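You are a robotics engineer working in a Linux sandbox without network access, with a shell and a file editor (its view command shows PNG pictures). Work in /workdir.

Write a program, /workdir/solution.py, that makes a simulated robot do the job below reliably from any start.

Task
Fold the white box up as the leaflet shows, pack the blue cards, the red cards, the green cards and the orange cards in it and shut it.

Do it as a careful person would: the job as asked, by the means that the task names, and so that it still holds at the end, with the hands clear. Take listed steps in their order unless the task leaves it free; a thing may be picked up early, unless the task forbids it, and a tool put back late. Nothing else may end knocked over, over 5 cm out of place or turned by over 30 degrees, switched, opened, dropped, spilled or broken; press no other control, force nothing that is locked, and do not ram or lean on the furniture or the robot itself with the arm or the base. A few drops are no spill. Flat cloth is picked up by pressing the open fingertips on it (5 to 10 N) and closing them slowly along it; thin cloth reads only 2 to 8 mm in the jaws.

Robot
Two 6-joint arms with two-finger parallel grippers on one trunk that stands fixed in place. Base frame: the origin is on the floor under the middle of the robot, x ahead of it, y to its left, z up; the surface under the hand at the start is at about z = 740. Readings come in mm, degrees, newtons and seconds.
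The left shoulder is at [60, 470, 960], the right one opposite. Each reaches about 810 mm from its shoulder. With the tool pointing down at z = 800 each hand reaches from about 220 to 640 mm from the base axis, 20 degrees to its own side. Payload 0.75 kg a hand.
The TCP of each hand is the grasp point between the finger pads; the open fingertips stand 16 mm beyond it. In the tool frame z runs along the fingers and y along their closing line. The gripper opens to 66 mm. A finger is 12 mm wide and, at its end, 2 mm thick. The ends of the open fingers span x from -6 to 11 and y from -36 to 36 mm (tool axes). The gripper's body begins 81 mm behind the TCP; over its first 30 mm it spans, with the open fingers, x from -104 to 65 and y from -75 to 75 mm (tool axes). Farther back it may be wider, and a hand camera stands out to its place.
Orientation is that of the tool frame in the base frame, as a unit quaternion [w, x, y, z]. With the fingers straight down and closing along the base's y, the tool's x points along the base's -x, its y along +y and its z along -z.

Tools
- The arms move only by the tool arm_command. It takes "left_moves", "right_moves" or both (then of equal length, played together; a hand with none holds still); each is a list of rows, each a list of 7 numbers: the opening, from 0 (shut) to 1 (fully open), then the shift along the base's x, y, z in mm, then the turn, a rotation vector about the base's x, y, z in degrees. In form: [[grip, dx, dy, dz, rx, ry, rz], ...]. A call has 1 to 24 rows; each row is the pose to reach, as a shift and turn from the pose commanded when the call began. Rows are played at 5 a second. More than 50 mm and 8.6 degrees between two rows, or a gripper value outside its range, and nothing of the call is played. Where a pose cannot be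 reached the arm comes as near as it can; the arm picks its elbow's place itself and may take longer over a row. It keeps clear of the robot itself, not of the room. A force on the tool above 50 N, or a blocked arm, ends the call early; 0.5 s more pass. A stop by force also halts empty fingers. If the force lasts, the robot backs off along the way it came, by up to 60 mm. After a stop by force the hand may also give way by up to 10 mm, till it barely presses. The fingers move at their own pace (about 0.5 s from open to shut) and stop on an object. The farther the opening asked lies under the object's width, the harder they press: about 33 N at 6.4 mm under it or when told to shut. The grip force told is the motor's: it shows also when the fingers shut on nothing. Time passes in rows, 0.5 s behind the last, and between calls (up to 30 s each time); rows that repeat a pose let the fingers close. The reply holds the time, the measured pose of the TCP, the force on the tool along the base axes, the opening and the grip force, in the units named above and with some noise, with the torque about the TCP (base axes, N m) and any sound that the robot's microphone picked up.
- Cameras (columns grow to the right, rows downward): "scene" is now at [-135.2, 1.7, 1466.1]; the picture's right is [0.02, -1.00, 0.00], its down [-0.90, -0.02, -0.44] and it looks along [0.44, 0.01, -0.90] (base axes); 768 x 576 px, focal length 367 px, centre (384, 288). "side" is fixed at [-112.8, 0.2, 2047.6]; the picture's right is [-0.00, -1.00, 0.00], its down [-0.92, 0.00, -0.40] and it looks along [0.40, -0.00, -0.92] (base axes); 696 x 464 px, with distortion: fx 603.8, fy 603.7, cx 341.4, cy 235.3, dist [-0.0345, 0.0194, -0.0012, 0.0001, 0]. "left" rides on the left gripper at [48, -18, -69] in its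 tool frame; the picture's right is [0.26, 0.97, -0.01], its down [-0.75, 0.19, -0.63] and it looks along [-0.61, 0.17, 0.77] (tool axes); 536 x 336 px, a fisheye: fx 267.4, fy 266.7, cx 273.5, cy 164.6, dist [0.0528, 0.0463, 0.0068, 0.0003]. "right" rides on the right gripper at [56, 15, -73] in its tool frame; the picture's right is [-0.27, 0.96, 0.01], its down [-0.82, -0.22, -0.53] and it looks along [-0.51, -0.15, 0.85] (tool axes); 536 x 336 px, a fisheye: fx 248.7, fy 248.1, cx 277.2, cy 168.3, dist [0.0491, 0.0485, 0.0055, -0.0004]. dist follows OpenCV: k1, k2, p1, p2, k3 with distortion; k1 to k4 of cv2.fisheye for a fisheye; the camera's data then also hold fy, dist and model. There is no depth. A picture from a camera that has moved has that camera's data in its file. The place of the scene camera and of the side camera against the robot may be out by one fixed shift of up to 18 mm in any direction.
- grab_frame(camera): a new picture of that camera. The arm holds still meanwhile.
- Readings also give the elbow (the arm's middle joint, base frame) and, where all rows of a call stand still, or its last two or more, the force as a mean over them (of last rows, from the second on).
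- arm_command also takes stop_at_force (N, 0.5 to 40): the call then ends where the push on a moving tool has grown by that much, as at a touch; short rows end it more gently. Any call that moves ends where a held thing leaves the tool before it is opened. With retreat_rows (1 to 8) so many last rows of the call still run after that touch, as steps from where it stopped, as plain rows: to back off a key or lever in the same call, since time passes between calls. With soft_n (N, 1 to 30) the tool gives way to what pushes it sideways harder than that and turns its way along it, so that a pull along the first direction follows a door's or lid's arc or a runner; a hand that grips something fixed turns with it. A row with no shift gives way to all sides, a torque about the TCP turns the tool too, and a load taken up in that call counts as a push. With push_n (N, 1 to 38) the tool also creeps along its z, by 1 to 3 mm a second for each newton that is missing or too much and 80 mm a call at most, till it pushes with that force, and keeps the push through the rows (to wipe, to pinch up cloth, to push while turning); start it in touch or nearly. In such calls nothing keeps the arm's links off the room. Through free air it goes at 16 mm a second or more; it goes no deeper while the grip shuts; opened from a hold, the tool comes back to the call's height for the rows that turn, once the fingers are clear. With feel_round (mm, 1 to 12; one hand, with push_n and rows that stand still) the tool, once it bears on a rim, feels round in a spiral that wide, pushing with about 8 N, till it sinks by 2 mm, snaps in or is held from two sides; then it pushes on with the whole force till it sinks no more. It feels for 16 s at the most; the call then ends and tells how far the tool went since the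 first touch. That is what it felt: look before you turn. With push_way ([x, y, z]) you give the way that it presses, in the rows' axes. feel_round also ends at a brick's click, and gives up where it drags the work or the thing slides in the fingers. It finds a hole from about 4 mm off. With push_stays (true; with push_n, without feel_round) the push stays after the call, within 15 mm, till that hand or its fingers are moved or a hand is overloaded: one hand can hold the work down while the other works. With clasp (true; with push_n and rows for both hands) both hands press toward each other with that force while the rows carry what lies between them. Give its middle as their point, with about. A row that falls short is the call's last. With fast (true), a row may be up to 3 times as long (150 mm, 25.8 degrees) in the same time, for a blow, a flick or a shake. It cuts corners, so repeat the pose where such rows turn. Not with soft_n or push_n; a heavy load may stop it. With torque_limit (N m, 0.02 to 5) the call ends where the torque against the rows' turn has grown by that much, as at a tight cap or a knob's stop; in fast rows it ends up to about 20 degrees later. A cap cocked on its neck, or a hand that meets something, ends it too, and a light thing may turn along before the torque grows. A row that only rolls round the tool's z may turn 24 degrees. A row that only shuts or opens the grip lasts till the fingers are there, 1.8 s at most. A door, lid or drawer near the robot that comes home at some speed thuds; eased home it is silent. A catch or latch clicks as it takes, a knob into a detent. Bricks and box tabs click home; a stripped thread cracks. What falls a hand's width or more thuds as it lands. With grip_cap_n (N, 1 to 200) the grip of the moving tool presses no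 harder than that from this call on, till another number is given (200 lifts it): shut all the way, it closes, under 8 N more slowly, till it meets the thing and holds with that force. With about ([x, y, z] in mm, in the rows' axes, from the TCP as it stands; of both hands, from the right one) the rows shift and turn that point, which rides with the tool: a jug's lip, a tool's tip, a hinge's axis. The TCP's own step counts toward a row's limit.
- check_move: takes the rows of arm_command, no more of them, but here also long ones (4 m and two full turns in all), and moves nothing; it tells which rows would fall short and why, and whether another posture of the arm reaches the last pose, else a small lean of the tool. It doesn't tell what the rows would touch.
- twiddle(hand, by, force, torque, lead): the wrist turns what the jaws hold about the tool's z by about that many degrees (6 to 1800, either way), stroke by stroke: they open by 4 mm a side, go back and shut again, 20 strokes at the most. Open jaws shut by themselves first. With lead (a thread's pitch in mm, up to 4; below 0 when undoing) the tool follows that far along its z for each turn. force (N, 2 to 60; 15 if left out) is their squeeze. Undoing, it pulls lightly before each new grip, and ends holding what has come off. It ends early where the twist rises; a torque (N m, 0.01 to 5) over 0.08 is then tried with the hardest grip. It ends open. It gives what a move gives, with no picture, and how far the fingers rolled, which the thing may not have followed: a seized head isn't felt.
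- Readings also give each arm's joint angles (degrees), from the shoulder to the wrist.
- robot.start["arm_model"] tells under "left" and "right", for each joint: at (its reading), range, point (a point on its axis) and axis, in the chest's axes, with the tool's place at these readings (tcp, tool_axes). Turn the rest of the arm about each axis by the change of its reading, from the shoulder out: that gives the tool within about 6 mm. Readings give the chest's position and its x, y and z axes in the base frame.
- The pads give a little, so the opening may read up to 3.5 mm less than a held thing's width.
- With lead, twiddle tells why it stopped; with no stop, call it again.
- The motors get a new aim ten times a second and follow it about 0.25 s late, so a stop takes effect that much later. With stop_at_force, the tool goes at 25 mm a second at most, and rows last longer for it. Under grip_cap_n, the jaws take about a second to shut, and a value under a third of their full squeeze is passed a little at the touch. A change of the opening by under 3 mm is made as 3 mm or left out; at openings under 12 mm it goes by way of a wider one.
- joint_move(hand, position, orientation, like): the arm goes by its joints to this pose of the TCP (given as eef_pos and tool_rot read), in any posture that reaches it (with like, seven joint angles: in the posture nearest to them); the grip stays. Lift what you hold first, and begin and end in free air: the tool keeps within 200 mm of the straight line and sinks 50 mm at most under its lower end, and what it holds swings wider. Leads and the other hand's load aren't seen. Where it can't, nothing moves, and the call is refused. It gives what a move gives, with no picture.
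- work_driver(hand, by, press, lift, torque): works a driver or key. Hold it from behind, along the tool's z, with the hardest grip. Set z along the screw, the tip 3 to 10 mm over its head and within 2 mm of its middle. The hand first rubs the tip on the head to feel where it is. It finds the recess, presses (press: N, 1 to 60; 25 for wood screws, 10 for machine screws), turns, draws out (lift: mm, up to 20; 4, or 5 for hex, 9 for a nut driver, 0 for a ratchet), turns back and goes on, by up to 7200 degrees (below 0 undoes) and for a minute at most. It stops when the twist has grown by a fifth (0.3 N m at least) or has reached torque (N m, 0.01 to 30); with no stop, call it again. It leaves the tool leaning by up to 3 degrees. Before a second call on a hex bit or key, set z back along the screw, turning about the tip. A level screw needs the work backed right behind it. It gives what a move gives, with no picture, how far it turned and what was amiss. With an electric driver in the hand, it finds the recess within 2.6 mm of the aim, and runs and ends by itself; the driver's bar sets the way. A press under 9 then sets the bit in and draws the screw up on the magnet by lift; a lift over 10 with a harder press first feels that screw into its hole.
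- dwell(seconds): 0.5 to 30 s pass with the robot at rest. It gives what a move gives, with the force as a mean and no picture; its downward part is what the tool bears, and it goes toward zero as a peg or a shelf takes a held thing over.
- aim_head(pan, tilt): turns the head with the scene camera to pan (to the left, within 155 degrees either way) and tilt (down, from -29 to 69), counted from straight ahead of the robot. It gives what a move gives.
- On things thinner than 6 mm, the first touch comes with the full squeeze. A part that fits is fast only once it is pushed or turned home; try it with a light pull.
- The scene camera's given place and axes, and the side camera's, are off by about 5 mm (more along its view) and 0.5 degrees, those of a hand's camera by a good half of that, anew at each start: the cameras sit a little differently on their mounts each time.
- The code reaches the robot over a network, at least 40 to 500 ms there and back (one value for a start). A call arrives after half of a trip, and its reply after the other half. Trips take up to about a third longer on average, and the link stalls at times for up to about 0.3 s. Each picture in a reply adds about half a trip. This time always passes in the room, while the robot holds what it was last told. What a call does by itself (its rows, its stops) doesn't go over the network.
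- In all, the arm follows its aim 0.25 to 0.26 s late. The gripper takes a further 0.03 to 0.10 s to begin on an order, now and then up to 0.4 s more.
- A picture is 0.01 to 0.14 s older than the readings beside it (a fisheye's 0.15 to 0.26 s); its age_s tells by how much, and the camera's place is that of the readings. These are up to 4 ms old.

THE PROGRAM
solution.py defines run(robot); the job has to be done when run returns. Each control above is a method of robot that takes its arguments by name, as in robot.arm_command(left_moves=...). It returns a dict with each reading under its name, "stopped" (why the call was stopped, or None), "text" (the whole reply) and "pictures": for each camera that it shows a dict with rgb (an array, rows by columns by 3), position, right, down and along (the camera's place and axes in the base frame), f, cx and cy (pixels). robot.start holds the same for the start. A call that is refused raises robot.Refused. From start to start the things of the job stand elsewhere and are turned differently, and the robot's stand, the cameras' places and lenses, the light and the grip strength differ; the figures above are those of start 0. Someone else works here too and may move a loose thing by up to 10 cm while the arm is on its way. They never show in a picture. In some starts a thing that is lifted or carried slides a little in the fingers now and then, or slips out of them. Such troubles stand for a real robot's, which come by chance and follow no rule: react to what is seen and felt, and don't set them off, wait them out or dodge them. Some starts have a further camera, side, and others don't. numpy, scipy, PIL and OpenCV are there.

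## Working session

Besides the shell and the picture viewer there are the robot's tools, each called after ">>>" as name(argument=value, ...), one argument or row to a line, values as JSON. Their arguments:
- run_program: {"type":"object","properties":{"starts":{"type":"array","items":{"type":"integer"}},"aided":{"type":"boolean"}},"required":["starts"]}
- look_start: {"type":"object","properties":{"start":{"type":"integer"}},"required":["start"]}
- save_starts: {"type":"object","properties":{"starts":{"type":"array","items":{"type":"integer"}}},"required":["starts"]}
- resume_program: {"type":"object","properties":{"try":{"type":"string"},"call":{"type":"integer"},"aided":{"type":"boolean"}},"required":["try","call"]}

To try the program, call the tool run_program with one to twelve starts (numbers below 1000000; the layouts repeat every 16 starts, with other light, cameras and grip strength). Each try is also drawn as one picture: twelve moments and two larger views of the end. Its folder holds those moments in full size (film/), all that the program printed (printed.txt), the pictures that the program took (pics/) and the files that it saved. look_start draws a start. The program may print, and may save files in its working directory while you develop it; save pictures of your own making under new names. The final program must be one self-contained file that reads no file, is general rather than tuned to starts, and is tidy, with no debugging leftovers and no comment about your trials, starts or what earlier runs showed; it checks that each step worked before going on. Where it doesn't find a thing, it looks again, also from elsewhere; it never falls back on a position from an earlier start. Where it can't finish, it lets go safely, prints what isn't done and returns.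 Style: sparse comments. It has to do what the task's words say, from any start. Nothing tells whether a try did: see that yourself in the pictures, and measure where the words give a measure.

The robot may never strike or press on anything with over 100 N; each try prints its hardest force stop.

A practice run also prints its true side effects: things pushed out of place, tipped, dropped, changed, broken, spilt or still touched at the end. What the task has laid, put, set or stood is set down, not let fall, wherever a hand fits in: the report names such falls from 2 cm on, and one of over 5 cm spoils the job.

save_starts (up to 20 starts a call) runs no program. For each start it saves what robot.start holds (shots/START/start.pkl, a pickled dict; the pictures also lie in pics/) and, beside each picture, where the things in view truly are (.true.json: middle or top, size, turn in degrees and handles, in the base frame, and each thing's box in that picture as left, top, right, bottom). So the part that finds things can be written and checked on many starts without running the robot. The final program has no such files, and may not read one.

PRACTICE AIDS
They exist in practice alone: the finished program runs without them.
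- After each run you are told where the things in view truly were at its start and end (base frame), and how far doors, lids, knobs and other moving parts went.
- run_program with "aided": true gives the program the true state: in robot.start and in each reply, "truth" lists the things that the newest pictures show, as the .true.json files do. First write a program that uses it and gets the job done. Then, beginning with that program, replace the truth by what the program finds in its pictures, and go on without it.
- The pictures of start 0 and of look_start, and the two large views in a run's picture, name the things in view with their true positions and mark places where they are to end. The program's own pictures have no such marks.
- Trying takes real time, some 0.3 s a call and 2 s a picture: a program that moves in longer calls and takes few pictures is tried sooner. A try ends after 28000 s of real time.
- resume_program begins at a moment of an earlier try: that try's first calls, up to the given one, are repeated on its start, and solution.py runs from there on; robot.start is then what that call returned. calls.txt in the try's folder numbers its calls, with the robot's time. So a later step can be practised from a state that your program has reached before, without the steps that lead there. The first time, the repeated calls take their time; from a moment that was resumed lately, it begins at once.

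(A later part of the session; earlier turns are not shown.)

```bash
cd /workdir && sed -n 1,200p src/e_steps.py
```

```text
# ----------------------------------------------------------------- the job

class Job(Bench):
    # panel: (width, angle to fold to, least angle at rest, place along the crease,
    #         stance of the folding hand, point and stance of the holding hand)
    FLAPS = {
        'near side': (49.2, 140, 55, -38, (-8, 30, -90), (62, -50), (0, -25, 90)),
        'far side': (49.2, 140, 55, -52, (6, -26, 90), (-58, -35), (0, 31, -90)),
        'near wing': (41.9, 178, 84, 4, (-8, -30, 90), (65, 226), (0, 28, -90)),
        'far wing': (41.9, 178, 84, 10, (6, 30, -90), (-58, 195), (0, -30, 90)),
        'flap': (41.0, 126, 42, 0, (0, 12, 0), (0, 143), (-5, -31, 0)),
    }
    # panel: (the panel by which the box is tipped over its crease, the place on that one,
    #         the stance of the hand there, the share of the tilt that this hand follows)
    LEVERS = {
        'near side': ('far side', -50, (6, -25, 90), 0.3),
        'far side': ('near side', 35, (0, 28, -90), 0.3),
        'near wing': ('far wing', 12, (6, 29, -90), 0.3),
        'far wing': ('near side', 30, (0, -22, 90), 0.9),
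        'flap': ('near side', 20, (0, -22, 90), 0.7),
    }
    # ear: (stance of the folding hand, point and stance of the holding hand)
    EARS = {
        'near front ear': ((2, -15, 90), (-58, 50), (0, 22, 90)),
        'near back ear': ((2, 35, -90), (-56, -28), (0, -12, -90)),
        'far front ear': ((0, -25, 90), (60, 50), (0, 30, 90)),
        'far back ear': ((-12, 38, -90), (60, -25), (0, -18, -90)),
    }

    def steps(self):
        """Each step: what it is, how it is done, how it is checked, and what these two take."""
        def folds(action, names):
            return [(f'folding the {name}', action, self.is_folded, name) for name in names]

        return [('finding the box', self.calibrate, None),
                ('laying the box ready', self.lay_ready, None, -75, 30),
                *folds(self.fold_flap, ('near side', 'far side')),
                *folds(self.fold_ear, self.EARS),
                ('raising the front wall', self.raise_front, self.is_raised),
                ('locking the inner wall', self.lock_front, self.is_locked),
                *folds(self.fold_flap, ('near wing', 'far wing', 'flap')),
                *((f'packing the {colour} cards', self.pack, self.is_packed, colour)
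                  for colour in HUES),
                ('squaring the wings', self.square_wings, None),
                ('lifting the back wall', self.raise_back, self.is_back_raised),
                ('shutting the lid', self.shut, self.is_shut)]

    def insist(self, what, action, check, *args, tries=5):
        def attempt(call, *args):
            try:
                return call(*args) in (None, True)
            except (Trouble, self.rig.robot.Refused, ValueError, cv2.error) as trouble:
                print(f'{what}: {trouble}')
                DBG('TROUBLE', what, trouble, TRUTH())
                if call != self.let_go:
                    attempt(self.let_go)
                return False

        for _ in range(tries):
            smooth = attempt(action, *args)
            if attempt(check, *args) if check else smooth:
                CKPT(self, what)
                return
            DBG('AGAIN', what)
        raise Unfinished(what)

    def lay_ready(self, y=-75, spare=0, reach=(415, 426)):
        edge = np.polyval(self.table_edge, (y + 25) * self.lid_arm.side)
        self.slide_box(np.clip(edge + 108, *reach), y, spare)

    def is_folded(self, name):
        shapes = [{name: angle} for angle in range(0, 125, 4)]
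        if name in self.FLAPS:
            self.look(shapes)
            return self.box.angles[name] > self.FLAPS[name][2]
        self.look(shapes, [{PANELS[name][0]: angle} for angle in range(58, 83, 4)])
        return self.box.angles[name] > 70

    # --------------------------------------------- sides, wings and lid flap

    def margin(self, name):
        """How far a flat panel's cut edge lies within the table's near edge."""
        width, _, _, place, *_ = self.FLAPS[name]
        x, y, _ = apply(self.box.pose, self.spot(name, 0, width, place)[0])
        return x - np.polyval(self.table_edge, y)

    def on_panel(self, name, point, gap, force=(0, 0, 0), level=False):
        """The outer fingertip of the folding hand on a point.

        At the table's near edge the hand is held almost level: the inner fingertip
        then rests on the board and keeps the outer one from dropping over that edge.
        """
        stance = self.FLAPS[name][4]
        finger = np.sign(attitude(*stance)[:, 1] @ crease(name)[1])
        if level and -11 < self.margin(name) < 22:
            stance = (-2.7, *stance[1:])
        return self.aim(point, stance, gap, finger, force)

    def break_crease(self, name, holder, arm):
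        """Pins a panel to the table and tips the box over its crease, by a wall or a cut edge."""
        def tipped(angle, force=0):
            turn, lean = rot(-angle * axis), stance + follow * angle * toward
            return self.aim(hinge + turn @ (point - hinge), lean, gap, finger, -force * turn @ out)

        handle, place, stance, follow = self.LEVERS[name]
        (hinge, toward, axis), out = crease(name), crease(handle)[1]
        finger = np.sign(attitude(*stance)[:, 1] @ out)
        if 'near' in name:
            point = self.spot(handle, 0, self.FLAPS[handle][0], place)[0] - 5 * UP
            off, gap, squeeze = 7, 58, 12
        else:
            point, off, gap, squeeze = self.spot(handle, 90, 31, place)[0], 36, 0, 0
        clear = self.aim(point + off * out + UP, stance, 64, finger)
        pin, pinning = self.FLAPS[name][3:5]
        self.hold(holder, self.spot(name, 0, 12, pin)[0][:2], pinning)
        self.move({arm: self.way(arm, clear.moved(14 * UP))})
        self.move({arm: [clear, tipped(0)]}, step=4)
        self.move({arm: [tipped(0, squeeze)],
                   holder: [self.push(holder, 0.6 * squeeze * out - 28 * UP)]}, rest=2)
        SHOW(self, 'handle', arm, finger)
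        self.move({arm: [tipped(a, squeeze) for a in range(2, 39, 4)]}, step=6)
        SHOW(self, 'tipped', arm, finger)
        lost = arm.gap < 0.7 or norm(difference(arm.pose, arm.aim.pose)[:3]) > 25
        expect(not lost, f'the {handle} slipped off the fingers')
        self.move({arm: [tipped(a, squeeze) for a in range(32, -1, -4)]}, step=10)
        self.move({arm: [tipped(0)], holder: [self.push(holder, -28 * UP)]})
        self.move({holder: [holder.aim.moved(), holder.aim.moved(10 * UP)]})
        self.move({arm: [clear.moved(4 * UP)]}, step=4, rest=2)
        self.box.angles[name] = 8
        self.withdraw(arm, holder)
        self.locate()
        DBG('levered', name, ERR(self))

    def fold_flap(self, name):
        """Gets a fingertip under a panel's edge, which is raised or overhangs, and turns it over."""
        def arc(angle, force):
            point, along, across = self.spot(name, angle, width - 13 * (angle >= 80), place)
            push = across * min(1, angle / 100 + 0.2) - along * (angle < 50)
            return self.on_panel(name, point - 10 * UP * (angle < 80),
                                 np.interp(angle, (50, 135), (64, 24)), force * push)

        width, most, _, place, stance, *held = self.FLAPS[name]
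        arm, holder = [self.front_arm, self.lid_arm][::1 if stance[1] < 0 else -1]
        start, out, _ = self.spot(name, 0, width, place)
        self.lay_ready(-75 if 'side' in name else -125)
        if self.box.angles[name] < 5 and self.margin(name) > -11:
            self.break_crease(name, arm, holder)
            self.lay_ready(-75 if 'side' in name else -125)
        self.hold(holder, *held)
        self.move({arm: self.way(arm, self.on_panel(name, start + 7 * out + 5 * UP, 64))})
        self.move({arm: [self.on_panel(name, start + 5 * out, 64, -3 * UP, level=True),
                         self.on_panel(name, start, 62, -3 * UP - 7 * out, level=True)]}, step=4)
        if self.box.angles[name] < 5:
            self.move({arm: [self.on_panel(name, start + z * UP, 62, -12 * out) for z in (-5, 12)],
                       holder: [self.push(holder, 4 * out - 28 * UP)]}, step=2)
            SHOW(self, 'overhang', arm)
        self.move({arm: [arc(a, 5) for a in np.linspace(18, most, 9)],
                   holder: [self.push(holder, -28 * UP)]}, step=6)
        SHOW(self, 'folded', arm)
        self.move({arm: [arc(a, 0) for a in np.linspace(most, most / 2 - 12, 6)]}, step=10)
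        self.box.angles[name] = most / 2
        self.withdraw(arm, holder)

    # ------------------------------------------------------------------ ears

    def fold_ear(self, name):
        """Sweeps an ear round and pinches it flat on its side, so that it springs back square."""
        def at(angle, depth, gap, side, force=0):
            point, _, across = self.spot(name, angle, 33, 4 * s, depth, **{PANELS[name][0]: side})
            return self.aim((*point[:2], 31), stance, gap, finger, force * across * [1, 1, 0])

        stance, *held = self.EARS[name]
        arm, holder = [self.front_arm, self.lid_arm][::1 if 'front' in name else -1]
        s = ENDS[name.split()[0]]
        finger = -s * np.sign(attitude(*stance)[0, 1])
        self.lay_ready()
        self.hold(holder, *held, gap=60, force=30)
        self.move({arm: self.way(arm, at(0, -28, 5, 66))})
        self.move({arm: [at(0, -12, 5, 83, 1), at(15, -12, 5, 83, 3), at(40, -12, 20, 83, 2)]}, 8)
        self.move({arm: [at(60, -10, 40, 80, 1.5), at(90, -9, 60, 72, 1.5)]}, step=8)
        self.move({arm: [at(115, -8, 58, 72, 1), at(140, -5, 40, 80)]}, step=8)
        self.move({arm: [at(160, -2, 26, 80), at(172, -1.5, 4, 81)]}, step=5, rest=3)
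        SHOW(self, 'pinch', arm, finger)
        self.move({arm: [at(160, -2, 26, 80), at(140, -5, 45, 80), at(115, -8, 58, 72),
                         at(90, -9, 60, 68), at(70, -10, 60, 66)]}, step=8)
        self.box.angles[name] = 90
        self.withdraw(arm, holder)

    # ------------------------------------------------------------ front wall

    FRONTS = [{'front': front, 'top': top, 'inner': inner}
              for front in (0, 8, 16, 24, 30, 36, 42, 48, 56, 66, 78, 90)
              for top, inner in ((0, 0), (16, 2), (32, 4), (45, 4), (58, 4), (70, 4), (82, 4),
                                 (10, 82), (55, 56), (82, 56), (84, 96))]

    def on_side(self, u, gap, height=3, finger=0, force=0):
        return self.aim((u, 25, height), (0, 22, 90), gap, finger, -force * UP)
```

```bash
cd /workdir && cat src/d_job.py
```

```text
# --------------------------------------------------------- the work bench

class Bench:
    """Keeps track of the box and the packs, and moves the hands about them."""

    def __init__(self, robot):
        self.rig = Rig(robot)
        self.box = self.lid_arm = self.front_arm = self.table_edge = None
        self.packs, self.packed = {}, {}

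    def move(self, paths, step=25, rest=0, **options):
        self.rig.move(paths, step, rest, **options)

    def aim(self, *args, **options):
        return Aim.at(self.box.pose, *args, **options)

    def spot(self, name, angle, out, along=0, depth=-BOARD / 2, **others):
        """In the box frame: a point of a panel, the panel's outward direction and its normal."""
        pose = Box(np.eye(4), self.box.angles).bent({**others, name: angle}).frames()[name]
        point, outward, axis = crease(name)
        return (apply(pose, point + out * outward + along * abs(axis) + depth * UP),
                pose[:3, :3] @ outward, pose[:3, 2])

    def tip(self, arm, finger=0):
        side = finger * np.sign(np.linalg.det(self.box.pose))
        return apply(inv(self.box.pose) @ arm.pose, TIP + [0, side * arm.gap / 2, 0])

    def raised(self, aim, height):
        return aim.moved(UP * max(0, self.box.pose[2, 3] + height + TIP[2] - aim.pose[2, 3]))

    def rise(self, arm, height=85):
        return [arm.aim.moved(), self.raised(arm.aim, height)]

    def way(self, arm, aim, height=85):
        return [*self.rise(arm, height), self.raised(aim, height), aim]

    def push(self, arm, force):
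        return arm.aim.moved(force=self.box.pose[:3, :3] @ force)

    def work_against(self, holder, arm, aims, step, rest=0):
        """Moves one hand while the holding hand counters its sideways push on the box."""
        def counter(aim):
            force = -1.3 * aim.force * [1, 1, 0]
            twist = np.cross(apply(aim.pose, TIP) - apply(pose, TIP), force)[2]
            return Aim(pose, holder.aim.gap, force + holder.aim.force * UP, twist)

        pose, rows = holder.aim.pose, arm.rows(aims, step)
        self.move({arm: rows, holder: [*map(counter, rows)]}, rest=rest)

    def park(self, *arms):
        for arm in self.rig.arms.values():
            arm.trim = np.zeros(6)
        self.move({arm: [Aim.at(np.eye(4), (250, 400 * arm.side, 960), (0, 0, 0), OPEN)]
                   for arm in arms or self.rig.arms.values()}, step=30)

    def post(self, arm, out=1):
        """Where a hand waits at its end of the box, looking along it."""
        s = 1 if arm is self.lid_arm else -1
        return self.aim((0, 87 + 213 * s + (60 * s - 20) * out, 160), (0, 0, -90 * s), OPEN)

    def withdraw(self, *arms, height=100):
        for arm in arms:
            if norm(difference(self.post(arm).pose, arm.aim.pose)) > 20:
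                self.move({arm: [*self.rise(arm, height), self.post(arm)]}, step=30)

    def let_go(self):
        arms = self.rig.arms.values()
        self.move({arm: [arm.aim.moved(gap=min(OPEN, arm.gap + 20) if arm.gap > 1 else 0)]
                   for arm in arms}, rest=3, grip_cap_n=200)
        if self.box:
            self.move({arm: self.rise(arm, 130) for arm in arms}, step=15)

    def survey(self):
        self.park()
        for pan in (0, 25, -25):
            self.rig.take(self.rig.robot.aim_head(pan=pan, tilt=52))
            self.box = find_blank(self.rig.view('scene'))
            if self.box:
                break
        if pan:
            self.rig.take(self.rig.robot.aim_head(pan=0, tilt=52))
        expect(self.box, 'the flat box is nowhere to be seen')
        order = HANDS if np.linalg.det(self.box.pose) > 0 else HANDS[::-1]
        self.lid_arm, self.front_arm = (self.rig.arms[hand] for hand in order)
        DBG('survey', self.box.pose[:3, 3], heading(self.box.pose[:, 0]), TRUTH())

    def calibrate(self):
        """Uses the flat blank as a target to bring the arms and the cameras into one frame."""
        self.survey()
        sights = self.sight(self.front_arm, -1, -70) + self.sight(self.lid_arm, 1, 170)
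        view = self.rig.view('scene')
        expect(agreement(view, self.box).mean() > 0.2, 'the box was moved')
        told = inv(self.rig.head_error) @ view.pose
        view.pivot, view.doubt = self.box.pose[:3, 3], (20, 0.6)
        Fit([view], self.box, [1e-3] * 6)
        pose = self.adjust(sights)
        self.rig.head_error = pose @ inv(self.box.pose) @ view.pose @ inv(told)
        self.box, view.pose = Box(pose), self.rig.head_error @ told
        self.table_edge = table_front(view, pose[2, 3])
        KEEP('cal', view=view, box=self.box)
        DBG('table', np.array(self.table_edge) * [100, 1], pose[:3, 3], ERR(self))

    def sight(self, arm, s, v):
        """In several postures: the arm's joint readings, and its tool as seen against the blank."""
        stops = [((-30, v, 110), (-15, 15 * s, 0)),
                 ((60, v, 70), (-15, 30 * s, 45 * s)),
                 ((50, v + 30 * s, 60), (-5, 35 * s, 90 * s)),
                 ((-90, v, 70), (-10, 20 * s, 90 * s)),
                 ((-70, v + 50 * s, 60), (0, 5 * s, 0)),
                 ((-20, v - 30 * s, 90), (-25, 20 * s, -45 * s)),
                 ((-30, v + 30 * s, 80), (-10, 10 * s, -90 * s))]
        x, y, z = apply(self.box.pose, (0, v, 0))
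        mirror = self.lid_arm.side
        over = frame((np.clip(x, 380, 430), y - mirror * v, z), np.diag([1, mirror, 1]))
        error, sights = np.eye(4), []
        for k, (point, stance) in enumerate(stops):
            aim = Aim.at(over, point, stance, OPEN)
            if k and arm.strain(aim) > 45:
                continue
            self.move({arm: [aim]}, step=30, rest=2)
            view = self.rig.picture(arm.hand)
            if k == 0:
                arm.mount = frame(finger_shift(view, arm.reading))
            camera = arm.mount @ inv(arm.reading) @ view.pose
            view.pose = error @ arm.pose @ camera
            view.pivot, view.doubt = arm.pose[:3, 3], (12, 3)
            fit = Fit([view], self.box, [1e-3] * 6, reaches=(40, 30, 16, 8, 5, 3))
            KEEP('sight', view=view, box=self.box, counts=fit.counts, total=fit.total, spread=fit.spread, agree=agreement(view, self.box).mean())
            if fit.counts[0] > 60 and fit.spread[6:9].max() < 1:
                seen = view.pose @ inv(camera)
                error = frame(difference(seen, arm.pose)[:3])
                sights.append((arm, arm.measured, inv(self.box.pose) @ seen))
        self.park(arm)
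        DBG('sights', arm.hand, len(sights), arm.mount[:3, 3])
        expect(len(sights) >= 3, f'the {arm.hand} camera did not find the box')
        return sights

    def adjust(self, sights):
        """Finds the joints' offsets that suit the sights; returns the blank's true pose."""
        centre = self.box.pose[:3, 3]
        prior = np.array([20, 20, 20, 0.3, 0.3, 2] + [0.6, 0.8, 0.8, 2, 2, 2, 0.35, 0.35, 0.35] * 2)
        level = np.r_[0, 0, 0, np.degrees(np.cross(self.box.pose[:3, 2], UP)), np.zeros(18)]

        def misfits(x):
            pose, rows = nudge(x[:6], centre) @ self.box.pose, []
            for arm, q, seen in sights:
                own = x[6:].reshape(2, 9)[HANDS.index(arm.hand)]
                tool = arm.forward(q + own[:6]) @ frame(axes=rot(own[6:]))
                rows.append(difference(pose @ seen, tool) / [1.3, 1.3, 1.3, 0.3, 0.3, 0.3])
            return np.r_[np.ravel(rows), (x - level) / prior]

        x = least_squares(misfits, level, loss='soft_l1', f_scale=2, x_scale=prior).x
        DBG('adjust', x, misfits(x)[:-24].reshape(-1, 6).std(0))
        for arm, own in zip(self.rig.arms.values(), x[6:].reshape(2, 9)):
            arm.q = arm.q - arm.offset + own[:6]
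            arm.offset, arm.mount = own[:6], frame(axes=rot(own[6:])) @ arm.mount
            arm.aim = Aim(arm.forward(arm.q), arm.aim.gap)
        return nudge(x[:6], centre) @ self.box.pose

    def locate(self, shapes=()):
        """Finds the box again in the head camera's picture; returns that picture."""
        def fitted(box):
            return Fit([view], box, (10, 10, 0.01, 0.01, 0.01, 3)).box

        view = self.rig.view('scene')
        box = fitted(self.box)
        if agreement(view, box).mean() < 0.3 or norm(difference(box.pose, self.box.pose)) > 10:
            for guess in map(self.box.bent, ({}, *shapes[::1 + len(shapes) // 9])):
                box = max(box, fitted(guess), fitted(search(view, guess, range(-45, 46, 3))),
                          key=lambda b: agreement(view, b).sum())
        self.box = box
        return view

    def confirm(self):
        """With a hand about to touch the box: is it still where it was?"""
        known = self.box
        view = self.locate()
        change = difference(self.box.pose, known.pose)
        KEEP('confirm', view=view, box=self.box, known=known)
        expect(norm(change[:2]) < 7 and abs(change[5]) < 3, 'the box was moved')
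        self.box = known

    def measure(self, views, *choices):
        """Fits the box and its creases; each choice lists the shapes that a part may have."""
        KEEP('look', views=views, box=self.box, choices=choices)
        doubt = (3, 3, 0.01, 0.01, 0.01, 1)
        self.box = Fit(views, self.box, doubt, reaches=(5, 3, 2)).box
        for shapes in choices:
            self.box = max(map(self.box.bent, shapes), key=lambda box: support(views, box))
            hinges = {name: 4 for name in shapes[0] if name != 'top'}
            self.box = Fit(views, self.box, doubt, hinges, (5, 3, 2)).box
        DBG('look', [int(100 * agreement(view, self.box).mean()) for view in views], ERR(self))
        expect(agreement(views[0], self.box).mean() > 0.1, 'the box does not look as it should')

    def look(self, *choices):
        """Measures the box from above and from both ends, with the hands clear."""
        arms = self.front_arm, self.lid_arm
        self.withdraw(*arms)
        views = [self.locate(*choices[:1])]
        self.move({arm: [self.post(arm, 0)] for arm in arms}, step=30, rest=2)
        views += map(self.rig.view, HANDS)
        self.move({arm: [self.post(arm)] for arm in arms}, step=30)
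        self.measure(views, *choices)
        return views

    def hold(self, arm, point, stance, gap=0, force=28, height=BOARD):
        """Pins the box to the table; fingertips set apart also keep it from turning."""
        self.move({arm: self.way(arm, self.aim((*point, 75), stance, gap), 100)}, step=30)
        self.confirm()
        down = self.aim((*point, height), stance, gap)
        self.move({arm: [down.moved(UP * 12), down.moved(UP * 5), down,
                         down.moved(force=-force * UP)]}, step=18)

    def slide_box(self, x, y, spare=0):
        """Brings the box, square to the robot, to a place where both arms can work on it."""
        for slack in (1, 1.3, 1.7, 2.2):
            pose = self.box.pose
            step = np.r_[x, y * self.lid_arm.side, 0, 0, 0, 0] - np.r_[
                pose[:2, 3], 0, 0, 0, heading(pose[:, 0])]
            if max(-step[0] / 6, step[0] / 9, abs(step[1]) / 12, abs(step[5]) / 4.5) < slack:
                return
            goal = nudge(step, pose[:3, 3]) @ pose
            if norm(step[:2]) > 25 or spare:
                self.clear_way(goal, spare)
            if self.box.angles['front'] > 80:
                self.slide_by_wall(self.front_arm, (-30, -78.2, 22), (-15, 0, 0), goal)
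            elif self.box.angles['near side'] > 50:
                self.slide_by_wall(self.lid_arm, (-108.5, 15, 16), (0, 22, 90), goal, splay=10)
            else:
                self.slide_by_ends(goal)
            self.box, spare = Box(goal, self.box.angles), 0
            self.look()
        raise Trouble('the box did not slide')

    def slide_by_ends(self, goal):
        """Takes the flat blank along between two fingertips that press on its ends."""
        def ends(arm, s):
            choices = [[Aim.at(pose, (0, 70.7 + 253.8 * s, 0), (-lean, 12 * s, 0), 64, s)
                        for pose in (self.box.pose, goal)] for lean in (0, 8, 16, 24)]
            return min(choices, key=lambda aims: sum(map(arm.strain, aims)))

        hovers, slides = {}, {}
        for arm, s in (self.lid_arm, 1), (self.front_arm, -1):
            (a, b), out = ends(arm, s), s * self.box.pose[:3, 1]
            hovers[arm] = self.way(arm, a.moved(8 * out + 60 * UP), 110)
            slides[arm] = [a.moved(7 * out + 8 * UP), a.moved(6 * out, force=-4 * UP),
                           a.moved(force=-4 * UP), a.moved(force=-4 * UP - 4 * out),
                           *(a.moved(force=-down * UP - 8 * out) for down in (4, 3, 2, 1)),
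                           *(a.moved(height * UP, force=-8 * out) for height in range(7)),
                           *(a.toward(b, t).moved(7 * UP, force=-8 * out)
                             for t in np.linspace(0, 1, 14)),
                           b.moved(force=-8 * out), b.moved(force=-4 * out), b.moved(8 * out)]
        self.move(hovers, step=30)
        self.confirm()
        self.move(slides, step=15)
        self.move({arm: self.rise(arm, 110) for arm in slides})

    def slide_by_wall(self, arm, point, stance, goal, splay=0):
        def straddle(pose):
            return Aim.at(pose, np.subtract(point, (splay, 0, 0)), stance, 40 + splay)

        self.move({arm: self.way(arm, self.raised(straddle(self.box.pose), 72), 100)}, step=30)
        self.confirm()
        self.move({arm: [straddle(self.box.pose)]}, step=15)
        self.move({arm: [Aim.at(self.box.pose, point, stance, 0)]}, step=4, rest=2)
        expect(0.7 < arm.gap < 13, 'the wall is not between the fingers')
        self.move({arm: [Aim.at(goal, point, stance, 0)]}, step=12)
        self.move({arm: [straddle(goal)]}, step=4, rest=2)
        self.move({arm: self.rise(arm)})

    # ------------------------------------------------------------- packs

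    def find_packs(self):
        wanted = [colour for colour in HUES if colour not in self.packed]
        self.packs = {}
        self.park()
        for pan in (0, 30, -30):
            if pan:
                self.rig.take(self.rig.robot.aim_head(pan=pan, tilt=52))
            view = self.rig.view('scene') if pan else self.locate()
            taken = [apply(self.box.pose, pack.place) for pack in self.packed.values()]
            taken += [pack.place for pack in self.packs.values()]
            self.packs.update(spot_packs(view, self.box, self.table_edge, wanted, taken))
            KEEP('packs', view=view, box=self.box, packs=self.packs, taken=taken, wanted=wanted)
            wanted = [colour for colour in wanted if colour not in self.packs]
            if not wanted:
                break
        if pan:
            self.rig.take(self.rig.robot.aim_head(pan=0, tilt=52))
        DBG('packs', *[PERR(self, c, p) for c, p in self.packs.items()], *wanted)

    def seen(self, colour):
        expect(colour in self.packs, f'the {colour} cards are nowhere to be seen')
        return self.packs[colour]

    def clear_way(self, goal, spare):
        """Sets aside the packs that lie where the box is to go."""
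        known = self.box.pose
        self.find_packs()
        expect(norm(difference(self.box.pose, known)) < 8, 'the box was moved')
        shape = np.vstack(Box(np.eye(4), self.box.angles).corners())
        if self.box.angles['near side'] <= 50:
            shape = np.vstack([shape, (0, -197, 0), (0, 338, 0)])
        ground = np.vstack([apply(pose, shape)
                            for pose in (known, goal, goal @ frame((0, spare, 0)))])
        for colour in sorted(self.packs, key=lambda c: -abs(self.packs[c].place[1])):
            if overlap(self.seen(colour).footprint(20 if spare else 8), ground):
                self.carry_pack(colour, self.free_place(colour, ground), 30)
                self.park()

    def free_place(self, colour, ground):
        pack = self.packs[colour]
        arm = self.arm_for(pack)
        others = [ground] + [p.footprint() for c, p in self.packs.items() if c != colour]
        places = [(x, y * arm.side, self.box.pose[2, 3])
                  for x in range(290, 581, 10) for y in range(250, 441, 10)
                  if x > np.polyval(self.table_edge, y * arm.side) + 55]
        for place in sorted(places, key=lambda p: norm(p - pack.place)):
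            room = Pack(frame(place), pack.scale).footprint(27)
            if not any(overlap(room, other) for other in others):
                return frame(place)
        raise Trouble(f'there is no room to set the {colour} cards aside')

    def arm_for(self, pack):
        return self.rig.arms['left' if pack.place[1] > 0 else 'right']

    @staticmethod
    def on_pack(pose, lean, gap=OPEN, height=0):
        return Aim.at(pose, (-7 * sin(lean), 0, 5 + height), (lean, 0, 0), gap)

    @staticmethod
    def swing(start, end):
        """From one aim to another, turning about the vertical alone so that a pack stays level."""
        step = (end.numbers() - start.numbers()) * [1, 1, 1, 0, 0, 1]
        return [Aim(nudge(step * t, start.pose[:3, 3]) @ start.pose, 0)
                for t in np.linspace(0, 1, 6)]

    def plan_carry(self, arm, start, end, height):
        """The easiest way to carry a pack by its long sides: (start, end, lean), or None."""
        def ways(pose):
            ahead = heading(pose[:3, 3] - arm.points[1])
            return [p for p in (pose, pose @ frame(axes=rot(UP * 180)))
                    if abs(heading(p[:, 0])) < 160 and abs(heading(p[:, 0]) - ahead) < 165]

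        best, plan, leans = np.inf, None, range(-20 if height > 50 else -35, 31, 5)
        for a, b, lean in product(ways(start), ways(end), leans):
            strains = [*map(arm.strain, self.swing(self.on_pack(a, lean), self.on_pack(b, lean)))]
            cost = 2 * abs(lean) + max(strains) + strains[0] + strains[-1]
            if max(strains) < 90 and cost < best:
                best, plan = cost, (a, b, lean)
        return plan

    def inspect(self, arm, colour):
        """Measures a pack with the camera of the hand that hovers over it."""
        view, pack = self.rig.view(arm.hand), self.packs[colour]
        KEEP('inspect', view=view, pack=pack, colour=colour, box=self.box)
        yaws = heading(pack.pose[:, 0]) + np.arange(-90, 90, 5)
        pack = fit_pack(view, pack.place, yaws, 40, 2, (0.93, 1, 1.07), 0.005)
        score = pack.score
        pack = fit_pack(view, pack.place, heading(pack.pose[:, 0]) + np.arange(-4, 5), 5, 1)
        DBG('inspect', round(score * 100), PERR(self, colour, pack))
        change = difference(pack.pose, self.packs[colour].pose)
        as_known = norm(change[:2]) < 15 and abs(change[5]) < 15
        expect(score > (1.1 if as_known else 1.35), f'the {colour} cards were moved')
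        self.packs[colour] = pack
        return as_known

    def bring_near(self, arm, colour):
        """Moves a far pack toward the shoulder, if need be with the fingertips hooked behind it."""
        def blocked(shift):
            swept = np.vstack([pack.footprint(), pack.footprint(20) + shift])
            return sum(overlap(swept, other) for other in others)

        def hook(place):
            lean = np.interp(norm((arm.points[1] - place)[:2]), (540, 690), (0, 36))
            return Aim.at(frame(place), UP * 6,
                          (lean * cos(home), lean * sin(home), 10 * arm.side), 0)

        pack = self.packs[colour]
        home = heading(arm.points[1] - pack.place)
        others = self.box.corners() + [p.footprint() for c, p in self.packs.items() if c != colour]
        shift = min((rot(UP * (home + turn)) @ [length, 0, 0] for length in (90, 70)
                     for turn in (0, 15, -15, 30, -30, 45, -45)), key=blocked)
        goal, way = frame(shift) @ pack.pose, unit(shift)
        if self.plan_carry(arm, pack.pose, goal, 8):
            return self.carry_pack(colour, goal, 8)
        edge = ((pack.footprint() - pack.place) @ way).min()
        aims = [hook(pack.place + s * way) for s in np.arange(edge - 30, edge + norm(shift), 6)]
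        aims = [aim for aim in aims if arm.strain(aim) < 125]
        expect(aims, f'the {colour} cards are out of reach')
        DBG('hook', colour, shift, len(aims))
        self.move({arm: self.way(arm, aims[0].moved(UP * 25), 70)}, step=30)
        self.move({arm: [*aims, aims[-1].moved(UP * 30 - 8 * way)]}, step=8)
        self.move({arm: self.rise(arm)})
        self.find_packs()

    def take_pack(self, arm, colour, goal, height):
        doubted = False
        for _ in range(7):
            plan = self.plan_carry(arm, self.seen(colour).pose, goal, height)
            if not plan:
                self.bring_near(arm, colour)
                continue
            start, end, lean = plan
            DBG('grasp', colour, heading(start[:, 0]), heading(end[:, 0]), lean)
            back = np.interp(lean, (-35, -10, 30), (100, 15, 55))
            hover = self.on_pack(start @ frame((-back, 0, 0)), max(lean, -10), height=55)
            self.move({arm: self.way(arm, hover, 70)}, step=30, rest=2)
            if self.inspect(arm, colour):
                break
            doubted = not doubted
            if doubted:
                self.move({arm: self.rise(arm, 130)})
                self.find_packs()
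        else:
            raise Trouble(f'the {colour} cards are out of reach')
        pack = self.packs[colour]
        turn = wrap(heading(pack.pose[:, 0]) - heading(start[:, 0]), 180)
        pose = frame(pack.place, start[:3, :3] @ rot(UP * turn))
        self.move({arm: [self.on_pack(pose, lean, height=45)]}, step=12)
        for aside in (0, 2.5, -2.5):
            grasp = self.on_pack(pose @ frame((0, aside, 0)), lean)
            self.move({arm: [grasp.moved(UP * 22)]}, step=12)
            self.rig.settle(arm)
            self.move({arm: [grasp]}, step=6)
            SHOW(self, 'down', arm)
            if arm.pose[2, 3] < grasp.pose[2, 3] + 7:
                break
        else:
            raise Trouble(f'a finger landed on the {colour} cards')
        self.move({arm: [grasp.moved(gap=0)]}, rest=3)
        expect(44 < arm.gap < 64, f'the {colour} cards are not between the fingers')
        return end, lean

    def carry_pack(self, colour, goal, height):
        """Takes a pack and sets it down at a goal, coming to it at that height over the table."""
        def check():
            expect(arm.gap > width - 4, f'the {colour} cards slipped out of the fingers')

        def carry_to(down):
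            self.move({arm: [self.raised(arm.aim, height + 5)]}, step=12)
            check()
            self.move({arm: self.swing(arm.aim, self.raised(down, height + 5))}, step=20)
            self.rig.settle(arm)
            check()
            self.move({arm: [down, down.moved(force=-3 * UP)]}, step=8)
            SHOW(self, 'set', arm)
            check()
            expect(arm.pose[2, 3] < down.pose[2, 3] + 16, f'the {colour} cards caught on something')

        arm = self.arm_for(self.seen(colour))
        end, lean = self.take_pack(arm, colour, goal, height)
        width, source = arm.gap, arm.aim
        try:
            carry_to(self.on_pack(end, lean, 0))
        except Trouble:
            check()
            carry_to(source)
            raise
        self.move({arm: [arm.aim.moved(gap=min(OPEN, width + 8))]}, rest=3)
        self.move({arm: self.rise(arm)}, step=15)
        self.packs[colour] = Pack(end, (width + 1.2) / PACK[1])
```

```bash
cd /workdir && cat src/a_core.py src/c_rig.py
```

```text
"""Fold the white mailer box, pack the four card packs in it and shut it.

Lengths are in mm, angles in degrees, forces in N.  The box frame has u away
from the robot, v toward the lid and z up from the table; it is mirrored where
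the lid lies to the right, so that one set of moves serves both ways round.
"""
import re
from itertools import product

import cv2
import numpy as np
from scipy.optimize import least_squares, linear_sum_assignment
from scipy.spatial.transform import Rotation

HANDS = ('left', 'right')
UP = np.array([0.0, 0.0, 1.0])
TABLE_Z = 740.0
OPEN = 66.0
TIP = np.array([3.2, 0.0, 16.0])
WRIST = np.array([0.0, 0.0, -200.0])
inv = np.linalg.inv
norm = np.linalg.norm


class Trouble(Exception):
    """An attempt that went wrong."""


class Unfinished(Exception):
    """A step that could not be done."""


def expect(condition, complaint):
    if not condition:
        raise Trouble(complaint)


# ---------------------------------------------------------------- geometry

def sin(a):
    return np.sin(np.radians(a))


def cos(a):
    return np.cos(np.radians(a))


def heading(v):
    return np.degrees(np.arctan2(v[1], v[0]))


def wrap(a, period=360):
    return (a + period / 2) % period - period / 2


def unit(v):
    v = np.asarray(v, float)
    return v / (norm(v, axis=-1, keepdims=True) + 1e-12)


def rot(vector):
    return Rotation.from_rotvec(vector, degrees=True).as_matrix()


def turn_of(matrix):
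    return Rotation.from_matrix(matrix).as_rotvec(degrees=True)


def frame(position=(0, 0, 0), axes=np.eye(3)):
    out = np.eye(4)
    out[:3, :3] = axes
    out[:3, 3] = position
    return out


def squared_up(columns):
    u, _, v = np.linalg.svd(np.array(columns, float).T)
    return u @ v


def apply(pose, points):
    return np.asarray(points, float) @ pose[:3, :3].T + pose[:3, 3]


def nudge(twist, pivot):
    axes = rot(twist[3:])
    return frame(twist[:3] + pivot - axes @ pivot, axes)


def difference(a, b):
    return np.r_[a[:3, 3] - b[:3, 3], turn_of(a[:3, :3] @ b[:3, :3].T)]


def attitude(lean_u, lean_v, spin):
    """Tool axes for a hand leaning that way; at spin 0 its camera is on the -u side."""
    z = -unit([sin(lean_u) / cos(lean_u), sin(lean_v) / cos(lean_v), 1])
    y = unit(np.cross(z, [-cos(spin), -sin(spin), 0]))
    return np.array([np.cross(y, z), y, z]).T


def read_pose(reply, hand):
    w, x, y, z = reply[hand + '_tool_rot']
    return frame(reply[hand + '_eef_pos'], Rotation.from_quat([x, y, z, w]).as_matrix())


class Aim:
    """A tool pose with an opening, and the force and upright torque that the tips exert there."""

    def __init__(self, pose, gap, force=(0, 0, 0), twist=0):
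        self.pose, self.gap, self.force, self.twist = pose, gap, np.array(force, float), twist

    @classmethod
    def at(cls, where, point, stance, gap, finger=0, force=(0, 0, 0)):
        """Puts a fingertip (finger: its side on the tool's y) on a point of a frame."""
        axes = attitude(*stance)
        tip = TIP + [0, finger * gap / 2, 0]
        local = frame(point - axes @ tip + UP * 5 * abs(axes[2, 0]), axes)
        mirror = np.diag([1, np.sign(np.linalg.det(where)), 1, 1])
        return cls(where @ local @ mirror, gap, where[:3, :3] @ force)

    def moved(self, shift=(0, 0, 0), gap=None, force=(0, 0, 0)):
        return Aim(frame(shift) @ self.pose, self.gap if gap is None else gap, force)

    def numbers(self):
        """Place, tilt from straight down and spin about the tool's own axis."""
        z = self.pose[:3, 2]
        tilt = unit(np.cross(z, UP)) * np.degrees(np.arctan2(norm(z[:2]), -z[2]))
        return np.r_[self.pose[:3, 3], tilt[:2], heading(-rot(-tilt) @ self.pose[:3, 0])]

    def toward(self, other, t):
        a, b = (np.r_[aim.numbers(), aim.gap, aim.force, aim.twist] for aim in (self, other))
        n = a + (b - a) * t
        return Aim(frame(n[:3], rot([*n[3:5], 0]) @ attitude(0, 0, n[5])), n[6], n[7:10], n[10])


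# -------------------------------------------------------------------- arms

class Arm:
    """Kinematics of one arm, with its sag, friction and softness."""

    JOINTS = [0, 1, 3, 4, 5, 6]
    FRICTION = np.array([0.25, 0.75, 0.43, 0.17, 0.17, 0.33])
    SOFTNESS = np.degrees(1e-3) / np.array([95.0, 265.0, 220.0, 60.0, 75.0, 20.0])

    def __init__(self, start, hand):
        model = start['arm_model'][hand]
        chest = np.array(start['chest position'])
        self.hand = hand
        self.side = 1 if hand == 'left' else -1
        self.home = np.array(model['at'])[self.JOINTS]
        self.points = np.array(model['point'])[self.JOINTS] + chest
        self.axes = unit(np.array(model['axis'])[self.JOINTS])
        self.limits = np.array(model['range'])[self.JOINTS]
        self.tool = frame(model['tcp'] + chest, squared_up(model['tool_axes']))
        self.offset = np.zeros(6)
        self.mount = np.eye(4)
        self.trim = np.zeros(6)
        self.sense = np.zeros(6)
        self.read(start)
        self.q = self.measured
        self.aim = Aim(self.forward(self.q), self.gap)
        self.command = self.forward(self.q - 0.72 * self.sag(*self.chain(self.q)[:2]))

    def chain(self, q):
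        """Tool pose, Jacobian and the joints' places."""
        turns = rot(self.axes * (q - self.home)[:, None])
        axes, points = np.empty((6, 3)), np.empty((6, 3))
        turned, shift = np.eye(3), np.zeros(3)
        for j in range(6):
            axes[j], points[j] = turned @ self.axes[j], turned @ self.points[j] + shift
            turned = turned @ turns[j]
            shift = points[j] - turned @ self.points[j]
        pose = frame(shift, turned) @ self.tool
        return pose, np.vstack([np.cross(axes, pose[:3, 3] - points).T, axes.T]), points

    def forward(self, q):
        return self.chain(q)[0]

    def inverse(self, pose, q):
        for _ in range(40):
            now, jacobian, _ = self.chain(q)
            error = difference(pose, now)
            if abs(error).max() < 0.01:
                return q
            error[3:] = np.radians(error[3:])
            step = np.degrees(np.linalg.solve(jacobian, error))
            q = q + step * min(1, 20 / abs(step).max())
        return None

    @staticmethod
    def sag(pose, jacobian):
        hand = -np.cross(jacobian[3:].T, pose[:3, 2])[:, 2]
        wrist = (-jacobian[2] - 200 * hand) / 300
        return np.array([0, 0.9 * wrist[1] - 0.3 * wrist[2] + 0.25 * hand[1],
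                         0.7 * wrist[2], 0.55 * hand[3], 0.5 * hand[4], 0])

    def read(self, reply):
        self.reading = read_pose(reply, self.hand)
        self.angles = list(reply[self.hand + '_joint angles'])
        rough = np.array(self.angles)[self.JOINTS]
        finer = self.inverse(self.reading, rough)
        self.measured = rough if finer is None else finer
        self.gap = reply[self.hand + '_finger_gap']
        self.force = -np.array(reply[self.hand + '_ft_force'])

    @property
    def pose(self):
        return self.forward(self.measured + self.offset)

    def is_slack(self):
        """Whether it was told to push hard and does not."""
        return norm(self.aim.force) > 20 and self.force @ unit(self.aim.force) < 8

    def span(self, pose):
        return apply(pose, WRIST) - self.points[1]

    def eased(self, pose):
        """The pose, leaned a little toward the shoulder where the arm would be stretched out."""
        axis = np.cross(pose[:3, :3] @ (TIP - WRIST), unit(self.span(pose)))
        lean = np.clip(np.degrees((norm(self.span(pose)) - 573) / norm(axis)), 0, 8)
        return nudge(np.r_[0, 0, 0, unit(axis) * lean], apply(pose, TIP)) @ pose

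    def strain(self, aim):
        """Zero for an easy pose; grows toward the ends of the reach and of the joints."""
        reach = norm(self.span(aim.pose))
        q = self.inverse(aim.pose, self.home) if reach < 590 else None
        if q is None:
            return 1000.0
        room = min(np.delete(q - self.limits[:, 0], 2).min(), (self.limits[:, 1] - q).min())
        return 3 * (max(0, reach - 560) + max(0, 25 - room) + max(0, 30 - q[4]))

    def rows(self, aims, step):
        """The way through these aims, cut into short rows."""
        rows, last = [], self.aim
        for aim in aims:
            change = aim.numbers() - last.numbers()
            count = 1 + int(max(norm(change[:3]) / step, norm(change[3:]) / 6.5,
                                norm(aim.force - last.force) / 8))
            rows += [last.toward(aim, (k + 1) / count) for k in range(count)]
            last = aim
        return rows

    def order(self, aim):
        """The pose to command next so that the tool truly follows the aim."""
        q = self.inverse(self.eased(aim.pose), self.q)
        expect(q is not None, f'a place is out of reach of the {self.hand} arm')
        self.sense = np.clip(self.sense + (q - self.q) / 0.2, -1, 1)
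        self.q, self.aim = q, aim
        pose, jacobian, _ = self.chain(q)
        load = np.r_[aim.force, np.cross(pose[:3, :3] @ TIP, aim.force) + aim.twist * UP]
        return self.forward(q - self.offset - self.sag(pose, jacobian) + self.trim
                            + self.FRICTION * self.sense + self.SOFTNESS * (load @ jacobian))


# --------------------------------------------------------------- the robot

class Rig:
    """Moves both arms and takes pictures, in one calibrated frame."""

    def __init__(self, robot):
        self.robot = robot
        self.arms = {hand: Arm(robot.start, hand) for hand in HANDS}
        self.head_error = np.eye(4)
        self.clicks = 0

    def take(self, reply):
        self.clicks += reply['text'].count('click')
        for arm in self.arms.values():
            arm.read(reply)
        return reply

    def move(self, paths, step=25.0, rest=0, **options):
        """Plays lists of aims for one arm or both."""
        rows = {arm: arm.rows(aims, step) for arm, aims in paths.items()}
        length = max(map(len, rows.values())) + rest
        rows = {arm: aims + aims[-1:] * (length - len(aims)) for arm, aims in rows.items()}
        done = 0
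        while done < length:
            stop = self.play({arm: aims[done:done + 24] for arm, aims in rows.items()}, options)
            if not stop:
                done += 24
                continue
            row = re.search(r'row (\d+)', stop)
            done = min(length, done + (max(1, int(row[1])) if row else 1))
            aims = {arm: rows[arm][done - 1] if arm in rows else arm.aim
                    for arm in self.arms.values()}
            self.regain()
            expect('left the tool' in stop, stop)
            self.move({arm: [aim] for arm, aim in aims.items()}, step)

    def play(self, rows, options):
        """One call; returns why it ended early, if it did."""
        try:
            poses = {arm: [*map(arm.order, aims)] for arm, aims in rows.items()}
            moves = {arm.hand + '_moves': [
                [float(np.clip(aim.gap / OPEN, 0, 1)), *difference(pose, arm.command).tolist()]
                for aim, pose in zip(aims, poses[arm])] for arm, aims in rows.items()}
            reply = self.take(self.robot.arm_command(**moves, **options))
        except (Trouble, self.robot.Refused) as refusal:
            return f'refused: {refusal}'
        for arm in rows:
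            arm.command = poses[arm][-1]
        short = re.search(r'.*out of reach.*', reply['text'])
        slack = all(arm.is_slack() for arm in self.arms.values())
        return reply['stopped'] or short and short[0] or slack and 'the arms gave way'

    def regain(self):
        """After a stop, gives both arms a known command again, where they stand."""
        for arm in self.arms.values():
            arm.q = arm.measured + arm.offset
            arm.command = arm.order(Aim(arm.pose, arm.aim.gap))
            x, y, z, w = Rotation.from_matrix(arm.command[:3, :3]).as_quat().tolist()
            try:
                self.take(self.robot.joint_move(
                    hand=arm.hand, position=arm.command[:3, 3].tolist(),
                    orientation=[w, x, y, z], like=arm.angles))
            except self.robot.Refused:
                arm.command = arm.reading

    def settle(self, arm, tolerance=1.0):
        """In free air, trims the command till the tool is on its aim."""
        for _ in range(3):
            if norm(difference(arm.pose, arm.aim.pose)[:3]) < tolerance:
                return
            error = arm.q - arm.measured - arm.offset
            arm.trim = np.clip(arm.trim + 0.7 * error, -1.5, 1.5)
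            arm.sense = np.clip(arm.sense + error / 0.15, -1, 1)
            self.move({arm: [arm.aim]})

    def picture(self, camera):
        return View(self.robot.grab_frame(camera=camera)['pictures'][camera])

    def view(self, camera):
        view = self.picture(camera)
        if camera in HANDS:
            arm = self.arms[camera]
            view.pose = arm.pose @ arm.mount @ inv(arm.reading) @ view.pose
            view.pivot, view.doubt = arm.pose[:3, 3], (1.5, 0.4)
        else:
            view.pose = self.head_error @ view.pose
        return view
```

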